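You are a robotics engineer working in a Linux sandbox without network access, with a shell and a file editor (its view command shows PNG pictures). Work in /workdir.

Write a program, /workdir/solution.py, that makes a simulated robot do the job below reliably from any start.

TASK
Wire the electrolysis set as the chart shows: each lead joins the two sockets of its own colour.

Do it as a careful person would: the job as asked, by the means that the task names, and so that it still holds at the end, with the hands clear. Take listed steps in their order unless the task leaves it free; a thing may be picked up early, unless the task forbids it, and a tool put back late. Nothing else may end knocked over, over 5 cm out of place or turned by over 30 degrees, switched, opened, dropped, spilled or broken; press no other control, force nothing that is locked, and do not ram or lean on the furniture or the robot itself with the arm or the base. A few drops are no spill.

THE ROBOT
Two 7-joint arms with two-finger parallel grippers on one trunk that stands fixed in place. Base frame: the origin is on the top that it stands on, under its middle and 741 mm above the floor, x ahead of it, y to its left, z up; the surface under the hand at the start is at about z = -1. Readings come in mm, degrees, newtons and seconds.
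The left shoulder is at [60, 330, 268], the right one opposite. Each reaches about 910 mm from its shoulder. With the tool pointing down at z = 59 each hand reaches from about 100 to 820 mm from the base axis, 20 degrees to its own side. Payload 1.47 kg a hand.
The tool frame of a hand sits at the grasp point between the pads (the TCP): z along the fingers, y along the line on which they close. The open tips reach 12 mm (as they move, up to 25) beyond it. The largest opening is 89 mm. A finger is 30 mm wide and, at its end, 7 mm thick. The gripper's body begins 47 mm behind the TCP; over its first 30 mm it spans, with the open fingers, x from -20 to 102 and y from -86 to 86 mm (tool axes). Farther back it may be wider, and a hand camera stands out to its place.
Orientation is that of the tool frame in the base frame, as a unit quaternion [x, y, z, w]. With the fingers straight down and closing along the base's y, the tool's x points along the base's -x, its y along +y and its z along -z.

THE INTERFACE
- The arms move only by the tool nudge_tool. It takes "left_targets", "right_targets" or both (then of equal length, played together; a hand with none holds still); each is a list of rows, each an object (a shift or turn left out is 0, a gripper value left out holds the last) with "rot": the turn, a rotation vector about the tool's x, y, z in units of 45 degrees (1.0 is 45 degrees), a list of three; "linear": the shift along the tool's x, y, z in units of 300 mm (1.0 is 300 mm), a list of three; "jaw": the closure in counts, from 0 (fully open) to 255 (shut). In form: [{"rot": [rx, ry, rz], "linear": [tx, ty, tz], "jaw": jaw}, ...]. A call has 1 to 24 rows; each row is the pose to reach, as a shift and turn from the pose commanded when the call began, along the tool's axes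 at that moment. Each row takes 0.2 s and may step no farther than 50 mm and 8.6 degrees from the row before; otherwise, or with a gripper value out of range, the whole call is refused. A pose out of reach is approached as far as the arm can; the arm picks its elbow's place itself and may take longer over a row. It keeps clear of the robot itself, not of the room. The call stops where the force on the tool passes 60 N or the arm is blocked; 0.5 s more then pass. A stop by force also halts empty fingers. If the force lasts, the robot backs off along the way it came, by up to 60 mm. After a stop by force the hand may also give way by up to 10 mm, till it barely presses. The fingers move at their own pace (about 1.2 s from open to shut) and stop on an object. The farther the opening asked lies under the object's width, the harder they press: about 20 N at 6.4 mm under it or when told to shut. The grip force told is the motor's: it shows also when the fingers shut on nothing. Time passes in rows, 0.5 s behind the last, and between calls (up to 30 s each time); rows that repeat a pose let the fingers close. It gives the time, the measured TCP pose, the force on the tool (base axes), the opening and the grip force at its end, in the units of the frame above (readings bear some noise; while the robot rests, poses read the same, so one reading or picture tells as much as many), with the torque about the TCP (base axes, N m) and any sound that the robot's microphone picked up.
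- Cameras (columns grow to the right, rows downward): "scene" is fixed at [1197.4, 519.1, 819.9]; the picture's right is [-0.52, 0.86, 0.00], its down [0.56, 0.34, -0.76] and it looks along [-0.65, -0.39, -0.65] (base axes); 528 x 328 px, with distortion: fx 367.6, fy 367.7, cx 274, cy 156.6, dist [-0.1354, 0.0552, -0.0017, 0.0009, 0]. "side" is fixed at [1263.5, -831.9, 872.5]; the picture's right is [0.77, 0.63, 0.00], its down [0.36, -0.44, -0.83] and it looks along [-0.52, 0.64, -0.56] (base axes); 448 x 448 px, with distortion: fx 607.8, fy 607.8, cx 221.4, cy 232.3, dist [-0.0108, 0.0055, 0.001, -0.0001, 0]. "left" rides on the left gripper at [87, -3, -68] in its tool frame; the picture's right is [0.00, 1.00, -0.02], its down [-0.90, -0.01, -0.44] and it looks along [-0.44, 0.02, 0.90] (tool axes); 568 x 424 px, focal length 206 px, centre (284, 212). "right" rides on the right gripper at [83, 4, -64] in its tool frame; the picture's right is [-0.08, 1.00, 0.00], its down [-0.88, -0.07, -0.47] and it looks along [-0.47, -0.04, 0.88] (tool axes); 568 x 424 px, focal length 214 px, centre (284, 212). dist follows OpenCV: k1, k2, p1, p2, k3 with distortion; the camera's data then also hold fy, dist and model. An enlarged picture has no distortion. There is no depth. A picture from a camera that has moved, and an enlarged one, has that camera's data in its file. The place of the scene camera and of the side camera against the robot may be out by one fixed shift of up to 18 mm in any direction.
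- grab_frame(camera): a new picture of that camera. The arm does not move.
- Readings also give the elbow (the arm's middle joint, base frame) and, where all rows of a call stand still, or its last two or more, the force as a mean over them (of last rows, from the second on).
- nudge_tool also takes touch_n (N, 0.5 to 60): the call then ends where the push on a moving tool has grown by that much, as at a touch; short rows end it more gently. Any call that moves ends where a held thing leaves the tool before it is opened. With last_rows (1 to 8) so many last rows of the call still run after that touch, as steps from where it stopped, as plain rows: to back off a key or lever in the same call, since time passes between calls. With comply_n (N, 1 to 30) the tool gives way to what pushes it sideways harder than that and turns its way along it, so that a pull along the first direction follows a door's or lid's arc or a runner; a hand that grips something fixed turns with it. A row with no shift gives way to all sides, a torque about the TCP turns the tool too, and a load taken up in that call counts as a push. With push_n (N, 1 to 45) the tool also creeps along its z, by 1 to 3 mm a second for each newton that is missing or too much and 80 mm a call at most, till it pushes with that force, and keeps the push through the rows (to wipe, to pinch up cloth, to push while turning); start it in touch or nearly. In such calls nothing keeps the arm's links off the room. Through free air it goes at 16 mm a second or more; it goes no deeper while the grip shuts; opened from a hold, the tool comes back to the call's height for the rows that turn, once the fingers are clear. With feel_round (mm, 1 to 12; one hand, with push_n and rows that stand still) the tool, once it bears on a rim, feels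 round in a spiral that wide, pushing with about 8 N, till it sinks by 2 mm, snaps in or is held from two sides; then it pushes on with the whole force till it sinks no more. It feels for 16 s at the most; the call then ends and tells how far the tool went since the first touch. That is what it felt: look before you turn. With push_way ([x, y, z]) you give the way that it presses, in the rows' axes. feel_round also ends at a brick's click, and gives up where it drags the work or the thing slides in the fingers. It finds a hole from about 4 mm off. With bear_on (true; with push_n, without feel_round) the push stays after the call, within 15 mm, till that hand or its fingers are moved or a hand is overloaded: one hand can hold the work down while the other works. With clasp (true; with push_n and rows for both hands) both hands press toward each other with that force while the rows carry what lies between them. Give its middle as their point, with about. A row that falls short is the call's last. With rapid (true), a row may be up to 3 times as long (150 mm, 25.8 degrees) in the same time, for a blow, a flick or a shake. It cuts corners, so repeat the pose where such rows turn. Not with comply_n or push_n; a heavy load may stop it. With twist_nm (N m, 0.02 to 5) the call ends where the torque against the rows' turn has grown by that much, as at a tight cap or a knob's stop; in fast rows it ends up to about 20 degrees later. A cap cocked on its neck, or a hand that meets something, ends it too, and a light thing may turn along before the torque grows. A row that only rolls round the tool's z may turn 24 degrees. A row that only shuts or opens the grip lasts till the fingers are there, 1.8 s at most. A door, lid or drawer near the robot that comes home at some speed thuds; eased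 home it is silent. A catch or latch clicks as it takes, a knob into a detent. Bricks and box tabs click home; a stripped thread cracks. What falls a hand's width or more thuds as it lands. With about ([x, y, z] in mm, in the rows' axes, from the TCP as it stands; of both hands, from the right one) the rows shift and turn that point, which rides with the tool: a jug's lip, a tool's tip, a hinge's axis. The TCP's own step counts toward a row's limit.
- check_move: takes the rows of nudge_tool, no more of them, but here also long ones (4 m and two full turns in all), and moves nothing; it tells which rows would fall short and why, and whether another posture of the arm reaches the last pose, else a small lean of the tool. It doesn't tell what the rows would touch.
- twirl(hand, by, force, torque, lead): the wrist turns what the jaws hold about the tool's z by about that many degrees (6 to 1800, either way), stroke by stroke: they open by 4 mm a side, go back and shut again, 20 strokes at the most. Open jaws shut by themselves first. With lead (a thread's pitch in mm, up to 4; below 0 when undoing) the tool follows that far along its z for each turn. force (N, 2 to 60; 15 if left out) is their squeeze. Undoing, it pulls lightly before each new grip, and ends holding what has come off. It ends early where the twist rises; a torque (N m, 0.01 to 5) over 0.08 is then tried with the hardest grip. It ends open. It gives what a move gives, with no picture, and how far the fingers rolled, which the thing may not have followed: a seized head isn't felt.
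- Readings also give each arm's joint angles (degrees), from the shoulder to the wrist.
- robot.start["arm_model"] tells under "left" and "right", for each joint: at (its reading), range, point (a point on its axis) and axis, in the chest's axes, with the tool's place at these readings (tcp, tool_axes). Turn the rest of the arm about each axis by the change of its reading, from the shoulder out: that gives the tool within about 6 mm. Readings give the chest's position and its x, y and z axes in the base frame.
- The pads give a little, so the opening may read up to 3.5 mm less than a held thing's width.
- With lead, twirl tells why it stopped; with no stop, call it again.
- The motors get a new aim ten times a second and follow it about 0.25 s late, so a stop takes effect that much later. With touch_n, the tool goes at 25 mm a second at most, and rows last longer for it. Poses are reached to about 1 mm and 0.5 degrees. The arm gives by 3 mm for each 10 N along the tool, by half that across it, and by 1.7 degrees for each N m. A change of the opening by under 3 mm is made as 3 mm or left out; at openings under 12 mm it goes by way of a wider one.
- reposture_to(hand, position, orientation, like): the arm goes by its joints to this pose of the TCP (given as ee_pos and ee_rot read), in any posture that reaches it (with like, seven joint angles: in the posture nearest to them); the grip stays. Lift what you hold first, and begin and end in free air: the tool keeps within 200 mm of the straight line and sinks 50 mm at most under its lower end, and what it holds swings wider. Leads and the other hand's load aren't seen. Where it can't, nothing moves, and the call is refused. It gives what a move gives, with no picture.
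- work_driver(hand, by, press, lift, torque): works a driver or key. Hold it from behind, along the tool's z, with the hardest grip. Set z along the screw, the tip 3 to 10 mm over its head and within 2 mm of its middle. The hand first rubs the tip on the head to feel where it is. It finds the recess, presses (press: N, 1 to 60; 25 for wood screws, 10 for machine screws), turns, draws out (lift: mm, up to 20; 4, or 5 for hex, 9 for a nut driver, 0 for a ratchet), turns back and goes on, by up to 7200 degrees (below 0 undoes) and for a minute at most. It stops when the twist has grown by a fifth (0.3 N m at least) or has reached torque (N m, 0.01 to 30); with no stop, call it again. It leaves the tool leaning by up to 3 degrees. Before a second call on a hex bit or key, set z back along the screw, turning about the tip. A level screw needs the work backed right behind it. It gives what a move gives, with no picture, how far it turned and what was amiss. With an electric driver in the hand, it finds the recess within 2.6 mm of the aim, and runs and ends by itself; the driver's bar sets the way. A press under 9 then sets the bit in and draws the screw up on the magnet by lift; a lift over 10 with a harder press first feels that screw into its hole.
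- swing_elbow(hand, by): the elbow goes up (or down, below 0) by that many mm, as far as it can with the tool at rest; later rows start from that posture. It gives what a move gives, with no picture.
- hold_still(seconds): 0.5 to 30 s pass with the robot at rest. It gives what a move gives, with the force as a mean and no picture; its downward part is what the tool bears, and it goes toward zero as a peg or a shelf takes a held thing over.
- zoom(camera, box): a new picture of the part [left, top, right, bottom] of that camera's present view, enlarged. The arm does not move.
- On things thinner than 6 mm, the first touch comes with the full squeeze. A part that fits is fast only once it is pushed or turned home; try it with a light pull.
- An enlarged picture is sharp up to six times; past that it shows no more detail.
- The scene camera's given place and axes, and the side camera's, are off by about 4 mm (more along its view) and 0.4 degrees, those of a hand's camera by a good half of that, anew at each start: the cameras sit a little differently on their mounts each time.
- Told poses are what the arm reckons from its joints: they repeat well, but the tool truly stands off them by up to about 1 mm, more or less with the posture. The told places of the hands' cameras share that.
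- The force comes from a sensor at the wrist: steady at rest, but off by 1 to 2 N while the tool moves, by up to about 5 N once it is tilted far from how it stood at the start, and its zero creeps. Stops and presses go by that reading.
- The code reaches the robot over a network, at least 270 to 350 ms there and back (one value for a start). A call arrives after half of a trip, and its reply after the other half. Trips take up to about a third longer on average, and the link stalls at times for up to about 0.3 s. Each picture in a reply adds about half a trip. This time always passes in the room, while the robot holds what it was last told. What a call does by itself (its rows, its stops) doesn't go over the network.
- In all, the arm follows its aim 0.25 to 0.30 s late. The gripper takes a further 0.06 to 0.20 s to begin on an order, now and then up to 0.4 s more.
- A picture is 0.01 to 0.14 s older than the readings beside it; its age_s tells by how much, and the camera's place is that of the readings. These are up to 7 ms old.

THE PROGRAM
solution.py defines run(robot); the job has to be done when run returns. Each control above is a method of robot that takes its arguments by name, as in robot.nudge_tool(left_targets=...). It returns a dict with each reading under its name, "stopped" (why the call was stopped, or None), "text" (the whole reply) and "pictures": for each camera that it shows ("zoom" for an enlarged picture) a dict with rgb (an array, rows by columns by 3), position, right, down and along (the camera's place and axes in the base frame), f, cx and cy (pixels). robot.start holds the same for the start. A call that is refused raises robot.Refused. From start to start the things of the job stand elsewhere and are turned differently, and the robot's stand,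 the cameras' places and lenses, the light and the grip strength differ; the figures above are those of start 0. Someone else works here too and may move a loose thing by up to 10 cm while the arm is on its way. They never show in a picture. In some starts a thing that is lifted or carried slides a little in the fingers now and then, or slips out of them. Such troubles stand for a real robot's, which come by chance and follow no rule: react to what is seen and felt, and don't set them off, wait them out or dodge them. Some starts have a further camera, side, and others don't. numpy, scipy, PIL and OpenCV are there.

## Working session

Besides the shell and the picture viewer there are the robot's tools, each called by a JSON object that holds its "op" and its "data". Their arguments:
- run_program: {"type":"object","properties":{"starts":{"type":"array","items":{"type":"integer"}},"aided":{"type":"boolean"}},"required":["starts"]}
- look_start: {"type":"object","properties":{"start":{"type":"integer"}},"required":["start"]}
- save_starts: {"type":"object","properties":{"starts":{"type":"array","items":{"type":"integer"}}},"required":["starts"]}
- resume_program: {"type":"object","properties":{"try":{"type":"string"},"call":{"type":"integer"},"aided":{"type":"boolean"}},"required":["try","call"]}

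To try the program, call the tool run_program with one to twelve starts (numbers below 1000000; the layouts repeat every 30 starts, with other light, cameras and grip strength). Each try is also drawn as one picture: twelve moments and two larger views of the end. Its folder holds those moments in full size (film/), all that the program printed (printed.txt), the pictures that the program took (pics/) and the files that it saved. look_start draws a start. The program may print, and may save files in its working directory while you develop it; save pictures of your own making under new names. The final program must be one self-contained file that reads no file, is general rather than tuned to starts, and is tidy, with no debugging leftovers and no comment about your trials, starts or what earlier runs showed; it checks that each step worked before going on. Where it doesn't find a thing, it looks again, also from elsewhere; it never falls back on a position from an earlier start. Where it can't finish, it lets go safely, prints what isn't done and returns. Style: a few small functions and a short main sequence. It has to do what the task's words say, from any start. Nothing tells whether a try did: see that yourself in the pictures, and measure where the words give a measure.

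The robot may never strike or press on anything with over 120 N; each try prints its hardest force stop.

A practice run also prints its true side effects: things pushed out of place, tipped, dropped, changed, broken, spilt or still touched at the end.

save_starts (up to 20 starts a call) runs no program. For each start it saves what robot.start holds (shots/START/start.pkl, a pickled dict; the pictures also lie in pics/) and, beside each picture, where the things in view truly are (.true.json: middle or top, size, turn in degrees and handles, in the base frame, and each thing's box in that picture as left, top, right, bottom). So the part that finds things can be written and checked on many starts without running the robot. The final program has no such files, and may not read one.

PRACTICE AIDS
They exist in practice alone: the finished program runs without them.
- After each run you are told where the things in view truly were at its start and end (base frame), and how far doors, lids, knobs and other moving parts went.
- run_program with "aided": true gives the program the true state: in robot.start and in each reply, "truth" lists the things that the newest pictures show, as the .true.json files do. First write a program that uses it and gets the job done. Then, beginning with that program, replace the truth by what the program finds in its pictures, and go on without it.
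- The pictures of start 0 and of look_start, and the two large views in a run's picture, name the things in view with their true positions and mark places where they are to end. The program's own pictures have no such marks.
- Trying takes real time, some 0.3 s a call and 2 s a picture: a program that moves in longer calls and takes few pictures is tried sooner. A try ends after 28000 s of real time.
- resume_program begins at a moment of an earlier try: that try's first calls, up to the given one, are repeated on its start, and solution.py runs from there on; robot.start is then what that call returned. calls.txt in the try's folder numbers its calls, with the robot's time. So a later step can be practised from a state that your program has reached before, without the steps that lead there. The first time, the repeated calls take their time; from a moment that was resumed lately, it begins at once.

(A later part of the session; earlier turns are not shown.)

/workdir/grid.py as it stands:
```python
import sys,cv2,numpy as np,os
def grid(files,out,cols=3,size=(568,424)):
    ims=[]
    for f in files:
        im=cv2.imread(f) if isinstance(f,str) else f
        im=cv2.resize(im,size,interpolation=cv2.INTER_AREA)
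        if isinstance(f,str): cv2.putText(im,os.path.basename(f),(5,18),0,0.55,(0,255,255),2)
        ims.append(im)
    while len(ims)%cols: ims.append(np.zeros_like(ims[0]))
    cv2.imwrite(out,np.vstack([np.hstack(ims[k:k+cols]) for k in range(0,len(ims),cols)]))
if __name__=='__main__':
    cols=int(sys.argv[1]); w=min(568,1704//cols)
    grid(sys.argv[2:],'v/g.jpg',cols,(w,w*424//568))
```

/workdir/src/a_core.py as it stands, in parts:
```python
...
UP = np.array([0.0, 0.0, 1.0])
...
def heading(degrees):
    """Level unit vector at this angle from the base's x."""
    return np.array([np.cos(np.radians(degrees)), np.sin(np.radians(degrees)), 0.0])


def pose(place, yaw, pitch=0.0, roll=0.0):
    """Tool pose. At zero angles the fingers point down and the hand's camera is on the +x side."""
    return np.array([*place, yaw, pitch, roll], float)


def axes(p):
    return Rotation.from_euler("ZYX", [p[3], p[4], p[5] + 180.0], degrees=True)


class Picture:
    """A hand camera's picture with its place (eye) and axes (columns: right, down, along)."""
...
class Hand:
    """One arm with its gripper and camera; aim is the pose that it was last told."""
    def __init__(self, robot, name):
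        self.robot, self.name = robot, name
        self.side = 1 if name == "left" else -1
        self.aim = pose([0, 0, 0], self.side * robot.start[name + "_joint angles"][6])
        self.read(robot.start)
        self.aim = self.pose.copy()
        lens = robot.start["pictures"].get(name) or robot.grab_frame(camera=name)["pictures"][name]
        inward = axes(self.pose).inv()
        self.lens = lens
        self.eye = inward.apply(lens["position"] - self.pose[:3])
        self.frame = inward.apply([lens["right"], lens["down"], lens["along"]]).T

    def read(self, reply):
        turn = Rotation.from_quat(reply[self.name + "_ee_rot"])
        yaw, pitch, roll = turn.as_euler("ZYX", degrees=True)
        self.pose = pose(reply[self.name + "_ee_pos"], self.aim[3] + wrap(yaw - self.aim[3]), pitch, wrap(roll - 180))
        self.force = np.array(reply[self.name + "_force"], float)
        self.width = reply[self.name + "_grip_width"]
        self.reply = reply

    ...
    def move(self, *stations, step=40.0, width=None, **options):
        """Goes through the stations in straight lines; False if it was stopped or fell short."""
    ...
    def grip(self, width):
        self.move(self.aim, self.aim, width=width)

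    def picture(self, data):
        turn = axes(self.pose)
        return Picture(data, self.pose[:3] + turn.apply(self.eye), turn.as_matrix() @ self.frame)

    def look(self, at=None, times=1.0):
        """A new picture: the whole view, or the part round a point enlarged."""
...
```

{"op": "run_program", "data": {"starts": [2,6,13,17,20,25,27,28], "aided": true}}

```text
start 2: the program crashed; ended at 17 s after 6 calls; force stops 0; side effects: none; picture: runs/010_start2/film.png
truly, at the start (base frame, mm): red lead middle [601.0, 329.0, 1.0]; red plug middle [653.0, 218.0, 2.0], turned 14.0 degrees; red plug middle [628.0, 252.0, 2.0], turned 35.0 degrees; yellow lead middle [696.0, -119.0, -2.0]; yellow plug middle [717.0, -205.0, 2.0], turned 173.0 degrees; yellow plug middle [692.0, -251.0, 2.0], turned -27.0 degrees; blue lead middle [569.0, -152.0, 2.0]; blue plug middle [647.0, -237.0, 1.0], turned -153.0 degrees; blue plug middle [563.0, -260.0, 2.0], turned 49.0 degrees; black lead middle [558.0, 412.0, -2.0]; black plug middle [610.0, 322.0, 2.0], turned -2.0 degrees; black plug middle [518.0, 299.0, 2.0], turned -14.0 degrees; foot switch middle [473.0, -166.0, 37.0], turned 97.0 degrees; battery block middle [460.0, -61.0, 36.0], turned 97.0 degrees; electrolysis unit middle [439.0, 102.0, 47.0], turned 97.0 degrees; hand electrode middle [418.0, 265.0, 42.0], turned 97.0 degrees
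truly, at the end (base frame, mm): red lead middle [601.0, 329.0, 1.0]; red plug middle [653.0, 218.0, 2.0], turned 14.0 degrees; red plug middle [628.0, 252.0, 2.0], turned 35.0 degrees; yellow lead middle [696.0, -119.0, -2.0]; yellow plug middle [717.0, -205.0, 2.0], turned 173.0 degrees; yellow plug middle [692.0, -251.0, 2.0], turned -27.0 degrees; blue lead middle [569.0, -152.0, 2.0]; blue plug middle [647.0, -237.0, 1.0], turned -153.0 degrees; blue plug middle [563.0, -260.0, 2.0], turned 49.0 degrees; black lead middle [558.0, 412.0, -2.0]; black plug middle [610.0, 322.0, 2.0], turned -2.0 degrees; black plug middle [518.0, 299.0, 2.0], turned -14.0 degrees; hand electrode middle [418.0, 265.0, 42.0], turned 97.0 degrees; electrolysis unit middle [439.0, 102.0, 47.0], turned 97.0 degrees; electrolysis board middle [445.0, 103.0, -1.0], turned 97.0 degrees; needle dock middle [405.0, 370.0, 65.0], turned 97.0 degrees
True [28.1, -4.0, -27.3, 112.3, -1.7, 71.2, 1.4]
True [27.9, -3.8, -27.0, 112.1, -2.0, 71.4, 1.8]
True [36.4, -9.9, -21.0, 129.6, -13.5, 41.0, 24.1]
Traceback (most recent call last):
  File "solution.py", line 134, in run
    keep('top', h, h.look())
                   ~~~~~~^^
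  File "solution.py", line 120, in look
    self.read(reply)
    ~~~~~~~~~^^^^^^^
  File "solution.py", line 67, in read
    turn = Rotation.from_quat(reply[self.name + "_ee_rot"])
                              ~~~~~^^^^^^^^^^^^^^^^^^^^^^^
KeyError: 'left_ee_rot'

start 6: the program crashed; ended at 16 s after 6 calls; force stops 0; side effects: none; picture: runs/010_start6/film.png
truly, at the start (base frame, mm): red lead middle [612.0, 140.0, 0.0]; red plug middle [657.0, 44.0, 3.0], turned -161.0 degrees; red plug middle [618.0, 32.0, 3.0], turned 16.0 degrees; yellow lead middle [613.0, -387.0, 0.0]; yellow plug middle [630.0, -475.0, 3.0], turned 170.0 degrees; yellow plug middle [608.0, -517.0, 3.0], turned -2.0 degrees; blue lead middle [515.0, -354.0, 1.0]; blue plug middle [529.0, -462.0, 3.0], turned -179.0 degrees; blue plug middle [507.0, -452.0, 3.0], turned 7.0 degrees; black lead middle [601.0, 221.0, 0.0]; black plug middle [627.0, 120.0, 3.0], turned -2.0 degrees; black plug middle [565.0, 116.0, 3.0], turned -12.0 degrees; hand electrode middle [428.0, 55.0, 44.0], turned 82.0 degrees; needle dock middle [444.0, 162.0, 67.0], turned 82.0 degrees; battery block middle [380.0, -276.0, 38.0], turned 82.0 degrees; foot switch middle [365.0, -383.0, 39.0], turned 82.0 degrees
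truly, at the end (base frame, mm): red lead middle [612.0, 140.0, 0.0]; red plug middle [657.0, 44.0, 3.0], turned -161.0 degrees; red plug middle [618.0, 32.0, 3.0], turned 16.0 degrees; yellow lead middle [613.0, -387.0, 0.0]; yellow plug middle [630.0, -475.0, 3.0], turned 170.0 degrees; yellow plug middle [608.0, -517.0, 3.0], turned -2.0 degrees; blue lead middle [515.0, -354.0, 1.0]; blue plug middle [529.0, -462.0, 3.0], turned -179.0 degrees; blue plug middle [507.0, -452.0, 3.0], turned 7.0 degrees; black lead middle [601.0, 221.0, 0.0]; black plug middle [627.0, 120.0, 3.0], turned -2.0 degrees; black plug middle [565.0, 116.0, 3.0], turned -12.0 degrees; needle dock middle [444.0, 162.0, 67.0], turned 82.0 degrees; battery block middle [380.0, -276.0, 38.0], turned 82.0 degrees; hand electrode middle [428.0, 55.0, 44.0], turned 82.0 degrees; foot switch middle [365.0, -383.0, 39.0], turned 82.0 degrees
True [18.4, -3.6, -17.7, 112.2, -1.4, 71.2, 1.1]
True [58.2, -6.4, -55.7, 112.2, -5.6, 71.5, 4.5]
True [22.7, -9.2, -7.9, 129.6, -9.6, 40.7, 21.1]
Traceback (most recent call last):
  File "solution.py", line 134, in run
    keep('top', h, h.look())
                   ~~~~~~^^
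  File "solution.py", line 120, in look
    self.read(reply)
    ~~~~~~~~~^^^^^^^
  File "solution.py", line 67, in read
    turn = Rotation.from_quat(reply[self.name + "_ee_rot"])
                              ~~~~~^^^^^^^^^^^^^^^^^^^^^^^
KeyError: 'left_ee_rot'

start 13: the program crashed; ended at 17 s after 6 calls; force stops 0; side effects: none; picture: runs/010_start13/film.png
truly, at the start (base frame, mm): red lead middle [613.0, 106.0, -5.0]; red plug middle [573.0, 32.0, -2.0], turned 27.0 degrees; red plug middle [586.0, 2.0, -3.0], turned -86.0 degrees; yellow lead middle [657.0, -425.0, -7.0]; yellow plug middle [676.0, -546.0, -3.0], turned -29.0 degrees; yellow plug middle [622.0, -527.0, -3.0], turned -14.0 degrees; blue lead middle [545.0, -434.0, -5.0]; blue plug middle [500.0, -534.0, -3.0], turned -24.0 degrees; blue plug middle [527.0, -523.0, -3.0], turned -20.0 degrees; black lead middle [586.0, 176.0, -6.0]; black plug middle [655.0, 93.0, -3.0], turned 148.0 degrees; black plug middle [608.0, 76.0, -3.0], turned 162.0 degrees; battery block middle [393.0, -246.0, 30.0], turned 88.0 degrees; foot switch middle [389.0, -348.0, 31.0], turned 88.0 degrees; electrolysis unit middle [400.0, -89.0, 41.0], turned 88.0 degrees; hand electrode middle [406.0, 68.0, 36.0], turned 88.0 degrees
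truly, at the end (base frame, mm): red lead middle [613.0, 106.0, -5.0]; red plug middle [573.0, 32.0, -2.0], turned 27.0 degrees; red plug middle [586.0, 2.0, -3.0], turned -86.0 degrees; yellow lead middle [657.0, -425.0, -7.0]; yellow plug middle [676.0, -546.0, -3.0], turned -29.0 degrees; yellow plug middle [622.0, -527.0, -3.0], turned -14.0 degrees; blue lead middle [545.0, -434.0, -5.0]; blue plug middle [500.0, -534.0, -3.0], turned -24.0 degrees; blue plug middle [527.0, -523.0, -3.0], turned -20.0 degrees; black lead middle [586.0, 176.0, -6.0]; black plug middle [655.0, 93.0, -3.0], turned 148.0 degrees; black plug middle [608.0, 76.0, -3.0], turned 162.0 degrees; needle dock middle [410.0, 170.0, 58.0], turned 88.0 degrees; foot switch middle [389.0, -348.0, 31.0], turned 88.0 degrees; battery block middle [393.0, -246.0, 30.0], turned 88.0 degrees; hand electrode middle [406.0, 68.0, 36.0], turned 88.0 degrees
True [20.8, -3.5, -20.2, 111.9, -1.2, 71.5, 1.0]
True [43.9, -4.7, -42.5, 112.1, -3.3, 71.4, 2.5]
True [25.0, -9.3, -10.1, 129.8, -10.4, 40.6, 21.8]
Traceback (most recent call last):
  File "solution.py", line 134, in run
    keep('top', h, h.look())
                   ~~~~~~^^
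  File "solution.py", line 120, in look
    self.read(reply)
    ~~~~~~~~~^^^^^^^
  File "solution.py", line 67, in read
    turn = Rotation.from_quat(reply[self.name + "_ee_rot"])
                              ~~~~~^^^^^^^^^^^^^^^^^^^^^^^
KeyError: 'left_ee_rot'

start 17: the program crashed; ended at 16 s after 6 calls; force stops 0; side effects: none; picture: runs/010_start17/film.png
truly, at the start (base frame, mm): red lead middle [620.0, 229.0, -5.0]; red plug middle [687.0, 147.0, -2.0], turned -156.0 degrees; red plug middle [608.0, 111.0, -2.0], turned 8.0 degrees; yellow lead middle [783.0, -253.0, -11.0]; yellow plug middle [754.0, -353.0, 0.0], turned 159.0 degrees; yellow plug middle [710.0, -347.0, -2.0], turned 151.0 degrees; blue lead middle [567.0, -291.0, -5.0]; blue plug middle [624.0, -381.0, -2.0], turned -154.0 degrees; blue plug middle [587.0, -397.0, -2.0], turned -158.0 degrees; black lead middle [598.0, 347.0, -5.0]; black plug middle [666.0, 255.0, -2.0], turned -155.0 degrees; black plug middle [531.0, 239.0, -2.0], turned -26.0 degrees; hand electrode middle [440.0, 154.0, 38.0], turned 99.0 degrees; needle dock middle [422.0, 261.0, 60.0], turned 99.0 degrees; electrolysis unit middle [467.0, -10.0, 44.0], turned 99.0 degrees; wiring chart middle [232.0, 1.0, 123.0], turned 84.0 degrees
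truly, at the end (base frame, mm): red lead middle [620.0, 229.0, -5.0]; red plug middle [687.0, 147.0, -2.0], turned -156.0 degrees; red plug middle [608.0, 111.0, -2.0], turned 8.0 degrees; yellow lead middle [783.0, -253.0, -11.0]; yellow plug middle [754.0, -353.0, 0.0], turned 159.0 degrees; yellow plug middle [710.0, -347.0, -2.0], turned 151.0 degrees; blue lead middle [567.0, -291.0, -5.0]; blue plug middle [624.0, -381.0, -2.0], turned -154.0 degrees; blue plug middle [587.0, -397.0, -2.0], turned -158.0 degrees; black lead middle [598.0, 347.0, -5.0]; black plug middle [666.0, 255.0, -2.0], turned -155.0 degrees; black plug middle [531.0, 239.0, -2.0], turned -26.0 degrees; hand electrode middle [440.0, 154.0, 38.0], turned 99.0 degrees; foot switch middle [505.0, -280.0, 36.0], turned 98.0 degrees; needle dock middle [422.0, 261.0, 60.0], turned 99.0 degrees; battery block middle [489.0, -175.0, 35.0], turned 98.0 degrees
True [22.2, -3.5, -21.6, 112.0, -1.3, 71.3, 1.0]
True [34.0, -4.0, -33.0, 112.1, -2.2, 71.3, 1.8]
True [26.3, -9.4, -11.5, 129.6, -10.4, 40.7, 21.6]
Traceback (most recent call last):
  File "solution.py", line 134, in run
    keep('top', h, h.look())
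                   ~~~~~~^^
  File "solution.py", line 120, in look
    self.read(reply)
    ~~~~~~~~~^^^^^^^
  File "solution.py", line 67, in read
    turn = Rotation.from_quat(reply[self.name + "_ee_rot"])
                              ~~~~~^^^^^^^^^^^^^^^^^^^^^^^
KeyError: 'left_ee_rot'

start 20: the program crashed; ended at 17 s after 6 calls; force stops 0; side effects: none; picture: runs/010_start20/film.png
truly, at the start (base frame, mm): red lead middle [612.0, 150.0, -5.0]; red plug middle [672.0, 64.0, -3.0], turned -152.0 degrees; red plug middle [636.0, 46.0, -3.0], turned 22.0 degrees; yellow lead middle [563.0, -408.0, -6.0]; yellow plug middle [540.0, -514.0, -3.0], turned -34.0 degrees; yellow plug middle [488.0, -505.0, -3.0], turned -33.0 degrees; blue lead middle [633.0, -359.0, -6.0]; blue plug middle [621.0, -474.0, -3.0], turned 156.0 degrees; blue plug middle [558.0, -431.0, -3.0], turned -27.0 degrees; black lead middle [565.0, 148.0, -6.0]; black plug middle [540.0, 86.0, -3.0], turned -29.0 degrees; black plug middle [555.0, 25.0, -3.0], turned -17.0 degrees; hand electrode middle [424.0, 70.0, 37.0], turned 93.0 degrees; foot switch middle [448.0, -351.0, 32.0], turned 93.0 degrees; needle dock middle [419.0, 174.0, 59.0], turned 93.0 degrees; battery block middle [442.0, -248.0, 31.0], turned 93.0 degrees
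truly, at the end (base frame, mm): red lead middle [612.0, 150.0, -5.0]; red plug middle [672.0, 64.0, -3.0], turned -152.0 degrees; red plug middle [636.0, 46.0, -3.0], turned 22.0 degrees; yellow lead middle [563.0, -408.0, -6.0]; yellow plug middle [540.0, -514.0, -3.0], turned -34.0 degrees; yellow plug middle [488.0, -505.0, -3.0], turned -33.0 degrees; blue lead middle [633.0, -359.0, -6.0]; blue plug middle [621.0, -474.0, -3.0], turned 156.0 degrees; blue plug middle [558.0, -431.0, -3.0], turned -27.0 degrees; black lead middle [565.0, 148.0, -6.0]; black plug middle [540.0, 86.0, -3.0], turned -29.0 degrees; black plug middle [555.0, 25.0, -3.0], turned -17.0 degrees; needle dock middle [419.0, 174.0, 59.0], turned 93.0 degrees; foot switch middle [448.0, -351.0, 32.0], turned 93.0 degrees; battery block middle [442.0, -248.0, 31.0], turned 93.0 degrees; hand electrode middle [424.0, 70.0, 37.0], turned 93.0 degrees
True [1.7, -3.1, -1.6, 111.8, 0.0, 71.5, 0.0]
True [59.7, -6.3, -57.1, 112.1, -5.7, 71.6, 4.7]
True [6.9, -9.0, 7.4, 129.7, -5.9, 40.3, 18.4]
Traceback (most recent call last):
  File "solution.py", line 134, in run
    keep('top', h, h.look())
                   ~~~~~~^^
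  File "solution.py", line 120, in look
    self.read(reply)
    ~~~~~~~~~^^^^^^^
  File "solution.py", line 67, in read
    turn = Rotation.from_quat(reply[self.name + "_ee_rot"])
                              ~~~~~^^^^^^^^^^^^^^^^^^^^^^^
KeyError: 'left_ee_rot'

start 25: the program crashed; ended at 17 s after 6 calls; force stops 0; side effects: none; picture: runs/010_start25/film.png
truly, at the start (base frame, mm): red lead middle [483.0, 264.0, -4.0]; red plug middle [561.0, 193.0, -1.0], turned -136.0 degrees; red plug middle [530.0, 167.0, -1.0], turned 39.0 degrees; yellow lead middle [603.0, -247.0, -1.0]; yellow plug middle [669.0, -357.0, -1.0], turned -142.0 degrees; yellow plug middle [665.0, -306.0, -1.0], turned 120.0 degrees; blue lead middle [559.0, -233.0, -4.0]; blue plug middle [583.0, -314.0, -1.0], turned 158.0 degrees; blue plug middle [543.0, -350.0, -1.0], turned -16.0 degrees; black lead middle [486.0, 338.0, -4.0]; black plug middle [513.0, 237.0, -1.0], turned 11.0 degrees; black plug middle [473.0, 233.0, 3.0], turned -96.0 degrees; battery block middle [382.0, -94.0, 33.0], turned 95.0 degrees; foot switch middle [392.0, -200.0, 34.0], turned 95.0 degrees; wiring chart middle [183.0, 9.0, 122.0], turned 92.0 degrees; hand electrode middle [351.0, 234.0, 39.0], turned 95.0 degrees
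truly, at the end (base frame, mm): red lead middle [483.0, 264.0, -4.0]; red plug middle [561.0, 193.0, -1.0], turned -136.0 degrees; red plug middle [530.0, 167.0, -1.0], turned 39.0 degrees; yellow lead middle [603.0, -247.0, -1.0]; yellow plug middle [669.0, -357.0, -1.0], turned -142.0 degrees; yellow plug middle [665.0, -306.0, -1.0], turned 120.0 degrees; blue lead middle [559.0, -233.0, -4.0]; blue plug middle [583.0, -314.0, -1.0], turned 158.0 degrees; blue plug middle [543.0, -350.0, -1.0], turned -16.0 degrees; black lead middle [486.0, 338.0, -4.0]; black plug middle [513.0, 237.0, -1.0], turned 11.0 degrees; black plug middle [473.0, 233.0, 3.0], turned -96.0 degrees; hand electrode middle [351.0, 234.0, 39.0], turned 95.0 degrees; foot switch middle [392.0, -200.0, 34.0], turned 95.0 degrees; electrolysis unit middle [366.0, 70.0, 44.0], turned 95.0 degrees; needle dock middle [341.0, 340.0, 62.0], turned 95.0 degrees
True [27.0, -3.8, -26.2, 112.1, -1.6, 71.4, 1.2]
True [30.8, -3.8, -30.0, 112.1, -1.9, 71.4, 1.4]
True [30.7, -9.4, -15.6, 129.5, -11.8, 40.9, 22.7]
Traceback (most recent call last):
  File "solution.py", line 134, in run
    keep('top', h, h.look())
                   ~~~~~~^^
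  File "solution.py", line 120, in look
    self.read(reply)
    ~~~~~~~~~^^^^^^^
  File "solution.py", line 67, in read
    turn = Rotation.from_quat(reply[self.name + "_ee_rot"])
                              ~~~~~^^^^^^^^^^^^^^^^^^^^^^^
KeyError: 'left_ee_rot'

start 27: the program crashed; ended at 16 s after 6 calls; force stops 0; side effects: none; picture: runs/010_start27/film.png
truly, at the start (base frame, mm): red lead middle [621.0, 362.0, 3.0]; red plug middle [690.0, 278.0, 5.0], turned -165.0 degrees; red plug middle [650.0, 263.0, 5.0], turned 24.0 degrees; yellow lead middle [623.0, -244.0, 2.0]; yellow plug middle [660.0, -362.0, 5.0], turned -15.0 degrees; yellow plug middle [602.0, -349.0, 5.0], turned -4.0 degrees; blue lead middle [503.0, -209.0, 3.0]; blue plug middle [561.0, -293.0, 5.0], turned -133.0 degrees; blue plug middle [525.0, -312.0, 5.0], turned 25.0 degrees; black lead middle [654.0, 304.0, 3.0]; black plug middle [645.0, 204.0, 8.0], turned 130.0 degrees; black plug middle [612.0, 217.0, 5.0], turned -177.0 degrees; hand electrode middle [441.0, 224.0, 44.0], turned 83.0 degrees; needle dock middle [454.0, 329.0, 66.0], turned 83.0 degrees; battery block middle [400.0, -101.0, 39.0], turned 83.0 degrees; foot switch middle [387.0, -206.0, 39.0], turned 83.0 degrees
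truly, at the end (base frame, mm): red lead middle [621.0, 362.0, 3.0]; red plug middle [690.0, 278.0, 5.0], turned -165.0 degrees; red plug middle [650.0, 263.0, 5.0], turned 24.0 degrees; yellow lead middle [623.0, -244.0, 2.0]; yellow plug middle [660.0, -362.0, 5.0], turned -15.0 degrees; yellow plug middle [602.0, -349.0, 5.0], turned -4.0 degrees; blue lead middle [503.0, -209.0, 3.0]; blue plug middle [561.0, -293.0, 5.0], turned -133.0 degrees; blue plug middle [525.0, -312.0, 5.0], turned 25.0 degrees; black lead middle [654.0, 304.0, 3.0]; black plug middle [645.0, 204.0, 8.0], turned 130.0 degrees; black plug middle [612.0, 217.0, 5.0], turned -177.0 degrees; hand electrode middle [441.0, 224.0, 44.0], turned 83.0 degrees; needle dock middle [454.0, 329.0, 66.0], turned 83.0 degrees; electrolysis unit middle [421.0, 61.0, 49.0], turned 83.0 degrees; foot switch middle [387.0, -206.0, 39.0], turned 83.0 degrees
True [29.7, -4.0, -28.8, 112.2, -2.0, 71.1, 1.7]
True [26.6, -3.7, -25.8, 112.1, -1.6, 71.4, 1.4]
True [37.3, -9.9, -22.0, 129.5, -13.4, 41.0, 23.7]
Traceback (most recent call last):
  File "solution.py", line 134, in run
    keep('top', h, h.look())
                   ~~~~~~^^
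  File "solution.py", line 120, in look
    self.read(reply)
    ~~~~~~~~~^^^^^^^
  File "solution.py", line 67, in read
    turn = Rotation.from_quat(reply[self.name + "_ee_rot"])
                              ~~~~~^^^^^^^^^^^^^^^^^^^^^^^
KeyError: 'left_ee_rot'

start 28: the program crashed; ended at 16 s after 6 calls; force stops 0; side effects: none; picture: runs/010_start28/film.png
truly, at the start (base frame, mm): red lead middle [632.0, 259.0, 0.0]; red plug middle [609.0, 155.0, 2.0], turned -22.0 degrees; red plug middle [572.0, 169.0, 2.0], turned -22.0 degrees; yellow lead middle [605.0, -205.0, 2.0]; yellow plug middle [683.0, -248.0, 2.0], turned -172.0 degrees; yellow plug middle [625.0, -348.0, 2.0], turned -173.0 degrees; blue lead middle [585.0, -246.0, 0.0]; blue plug middle [567.0, -359.0, 2.0], turned 12.0 degrees; blue plug middle [582.0, -323.0, 4.0], turned -179.0 degrees; black lead middle [668.0, 330.0, -1.0]; black plug middle [663.0, 202.0, 2.0], turned 172.0 degrees; black plug middle [569.0, 287.0, 2.0], turned -159.0 degrees; battery block middle [422.0, -111.0, 36.0], turned 91.0 degrees; hand electrode middle [418.0, 223.0, 42.0], turned 91.0 degrees; foot switch middle [424.0, -219.0, 37.0], turned 91.0 degrees; electrolysis unit middle [420.0, 56.0, 47.0], turned 91.0 degrees
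truly, at the end (base frame, mm): red lead middle [632.0, 259.0, 0.0]; red plug middle [609.0, 155.0, 2.0], turned -22.0 degrees; red plug middle [572.0, 169.0, 2.0], turned -22.0 degrees; yellow lead middle [605.0, -205.0, 2.0]; yellow plug middle [683.0, -248.0, 2.0], turned -172.0 degrees; yellow plug middle [625.0, -348.0, 2.0], turned -173.0 degrees; blue lead middle [585.0, -246.0, 0.0]; blue plug middle [567.0, -359.0, 2.0], turned 12.0 degrees; blue plug middle [582.0, -323.0, 4.0], turned -179.0 degrees; black lead middle [668.0, 330.0, -1.0]; black plug middle [663.0, 202.0, 2.0], turned 172.0 degrees; black plug middle [569.0, 287.0, 2.0], turned -159.0 degrees; hand electrode middle [418.0, 223.0, 42.0], turned 91.0 degrees; needle dock middle [417.0, 331.0, 65.0], turned 91.0 degrees; foot switch middle [424.0, -219.0, 37.0], turned 91.0 degrees; electrolysis unit middle [420.0, 56.0, 47.0], turned 91.0 degrees
True [42.6, -4.5, -41.1, 111.9, -3.3, 71.6, 2.6]
True [34.2, -4.1, -33.1, 112.1, -2.3, 71.3, 2.0]
True [48.9, -11.0, -33.0, 129.5, -17.0, 41.6, 26.1]
Traceback (most recent call last):
  File "solution.py", line 134, in run
    keep('top', h, h.look())
                   ~~~~~~^^
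  File "solution.py", line 120, in look
    self.read(reply)
    ~~~~~~~~~^^^^^^^
  File "solution.py", line 67, in read
    turn = Rotation.from_quat(reply[self.name + "_ee_rot"])
                              ~~~~~^^^^^^^^^^^^^^^^^^^^^^^
KeyError: 'left_ee_rot'
```

```bash
cd /workdir; ls runs runs/*start25
```

```text
runs:
003_start7
004_start7
005_start7
006_start7
007_start7
008_start7
009_start7
010_start13
010_start17
010_start2
010_start20
010_start25
010_start27
010_start28
010_start6

runs/010_start25:
calls.txt
film
film.png
pics
printed.txt
solution.py
```

```bash
cd /workdir; python3 - <<'E'
s=open('src/a_core.py').read()
s=s.replace("""        self.read(reply)
        return self.picture(reply["pictures"][self.name if at is None else "zoom"])
""","""        data = reply["pictures"][self.name if at is None else "zoom"]
        frame = np.array([data["right"], data["down"], data["along"]]).T
        return Picture(data, data["position"] + axes(self.pose).apply(self.eye - self.told_eye), frame)
""").replace("self.eye = inward.apply(","self.eye = self.told_eye = inward.apply(")
open('src/a_core.py','w').write(s)
E
cat src/a_core.py src/collect.py > solution.py
```

```text
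(no output)
```

{"op": "run_program", "data": {"starts": [25], "aided": true}}

```text
start 25: the program ran to its end; ended at 48 s after 24 calls; force stops 0; side effects: none; picture: runs/011_start25/film.png
truly, at the start (base frame, mm): red lead middle [483.0, 264.0, -4.0]; red plug middle [561.0, 193.0, -1.0], turned -136.0 degrees; red plug middle [530.0, 167.0, -1.0], turned 39.0 degrees; yellow lead middle [603.0, -247.0, -1.0]; yellow plug middle [669.0, -357.0, -1.0], turned -142.0 degrees; yellow plug middle [665.0, -306.0, -1.0], turned 120.0 degrees; blue lead middle [559.0, -233.0, -4.0]; blue plug middle [583.0, -314.0, -1.0], turned 158.0 degrees; blue plug middle [543.0, -350.0, -1.0], turned -16.0 degrees; black lead middle [486.0, 338.0, -4.0]; black plug middle [513.0, 237.0, -1.0], turned 11.0 degrees; black plug middle [473.0, 233.0, 3.0], turned -96.0 degrees; battery block middle [382.0, -94.0, 33.0], turned 95.0 degrees; foot switch middle [392.0, -200.0, 34.0], turned 95.0 degrees; wiring chart middle [183.0, 9.0, 122.0], turned 92.0 degrees; hand electrode middle [351.0, 234.0, 39.0], turned 95.0 degrees
truly, at the end (base frame, mm): red lead middle [483.0, 264.0, -4.0]; red plug middle [561.0, 193.0, -1.0], turned -136.0 degrees; red plug middle [530.0, 167.0, -1.0], turned 39.0 degrees; yellow lead middle [603.0, -247.0, -1.0]; yellow plug middle [669.0, -357.0, -1.0], turned -142.0 degrees; yellow plug middle [665.0, -306.0, -1.0], turned 120.0 degrees; blue lead middle [559.0, -233.0, -4.0]; blue plug middle [583.0, -314.0, -1.0], turned 158.0 degrees; blue plug middle [543.0, -350.0, -1.0], turned -16.0 degrees; black lead middle [486.0, 338.0, -4.0]; black plug middle [513.0, 237.0, -1.0], turned 11.0 degrees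; black plug middle [473.0, 233.0, 3.0], turned -96.0 degrees; foot switch middle [392.0, -200.0, 34.0], turned 95.0 degrees; needle dock middle [341.0, 340.0, 62.0], turned 95.0 degrees; hand electrode middle [351.0, 234.0, 39.0], turned 95.0 degrees; battery block middle [382.0, -94.0, 33.0], turned 95.0 degrees
True [27.0, -3.8, -26.3, 112.0, -1.6, 71.5, 1.3]
True [30.8, -3.9, -29.9, 112.2, -2.0, 71.3, 1.6]
True [30.7, -9.6, -15.6, 129.8, -12.0, 40.7, 22.8]
True [32.1, 26.3, -18.3, 86.1, 11.8, 83.9, 11.8]
True
False [ 5.80100000e+02 -9.03000000e+01  4.20000000e+00  1.14476930e-01
  1.14705883e-01 -1.14476930e-01]
True [29.5, -13.5, -27.0, 132.7, -10.5, 39.8, 8.9]
True [32.7, 26.0, -18.8, 86.5, 11.7, 83.6, 11.5]
True
False [ 5.78900000e+02 -8.91000000e+01  4.70000000e+00  2.29411305e-01
  1.14132241e-01  2.29411305e-01]
```

```bash
cd /workdir; python3 grid.py 4 $(ls runs/011_start25/pics/*.png | grep -v 000_)
```

```text
(no output)
```

View /workdir/v/g.jpg

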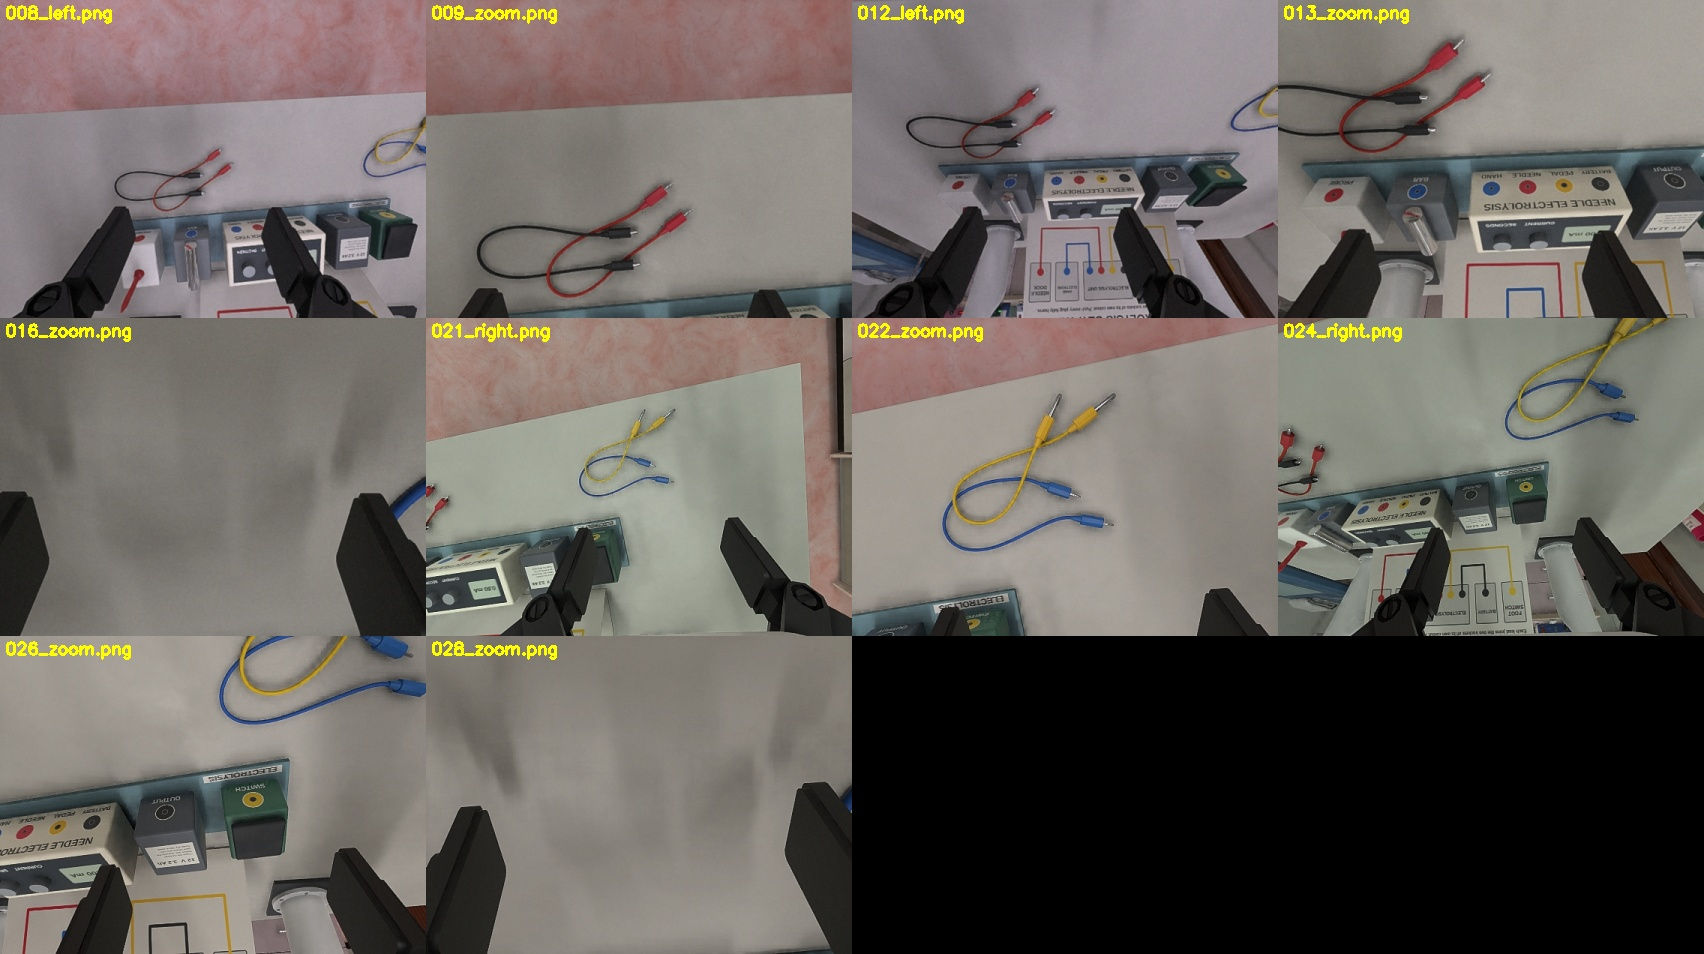

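```bash
cd /workdir; ls runs/011_start25; cat > src/collect.py <<'E'

import pickle
def run(robot):
    hands = [Hand(robot, 'left'), Hand(robot, 'right')]
    out = {}
    def keep(k, h, p):
        out[h.name + k] = dict(rgb=p.rgb.astype(np.uint8), f=p.f, cx=p.centre[0], cy=p.centre[1], eye=p.eye, frame=p.frame, pose=h.pose, width=h.width, teye=h.eye, tframe=h.frame)
    truth = {}
    def note(r):
        for t in r['truth']: truth[t['name'] + (str(t['centre']) if 'plug' in t['name'] else '')] = t
    note(robot.start)
    for h in hands:
        h.move(pose([480, 300 * h.side, 300], h.aim[3]), pose([520, 330 * h.side, 280], 0))
    for h in hands:
        s = h.side
        h.move(pose([570, 280 * s - 50, 230], 0, 8))
        keep('top', h, h.look())
        keep('topz', h, h.look([560, 280 * s - 50, 0], 1.6))
        h.move(pose([570, 100 * s, 230], 0, 8)); note(h.reply)
        keep('front', h, h.look())
        keep('frontz', h, h.look([560, 100 * s, 0], 1.6))
        h.move(pose([570, 0, 200], 0)); note(h.reply)
        off = {'foot switch': -268, 'battery block': -163, 'electrolysis unit': 0, 'hand electrode': 163, 'needle dock': 268}
        n = [k for k in off if k in truth][0]; yaw = truth[n]['yaw'] - 90
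        mid = np.array(truth[n]['centre']) - off[n] * heading(yaw + 90) + 48 * heading(yaw); mid[2] = 38
        spot = mid + 110 * heading(yaw) - 60 * heading(yaw + 90)
        h.move(pose([*spot[:2], 100], yaw + 90), pose([*spot[:2], 30], yaw + 90))
        keep('cal', h, h.look(h.pose[:3] + [0, 0, -12], 2))
        h.move(pose([*spot[:2], -5], yaw + 90), step=3, touch_n=3)
        out[h.name + 'touch'] = h.pose.copy()
        h.move(pose([*spot[:2], 100], yaw)); h.grip(14)
        for v in ((-163, -69, 268) if s > 0 else (-268, -23, 163)):
            sock = mid + v * heading(yaw + 90)
            for k in (-1, 1):
                h.move(pose(sock + 62 * heading(yaw) + 45 * k * heading(yaw + 90) + 75 * UP, yaw))
                keep('sock%d_%d' % (v, k), h, h.look(sock, 5)); out[h.name + 'sock%d_%d' % (v, k)]['guess'] = (sock, yaw)
        note(h.reply)
        h.move(pose([580, -0, 200], 0), pose([520, 330 * s, 280], 0))
    out['truth'] = truth
    pickle.dump(out, open('data.pkl', 'wb'))
E
cat src/a_core.py src/collect.py > solution.py
```

```text
calls.txt
data.pkl
film
film.png
pics
printed.txt
solution.py
```

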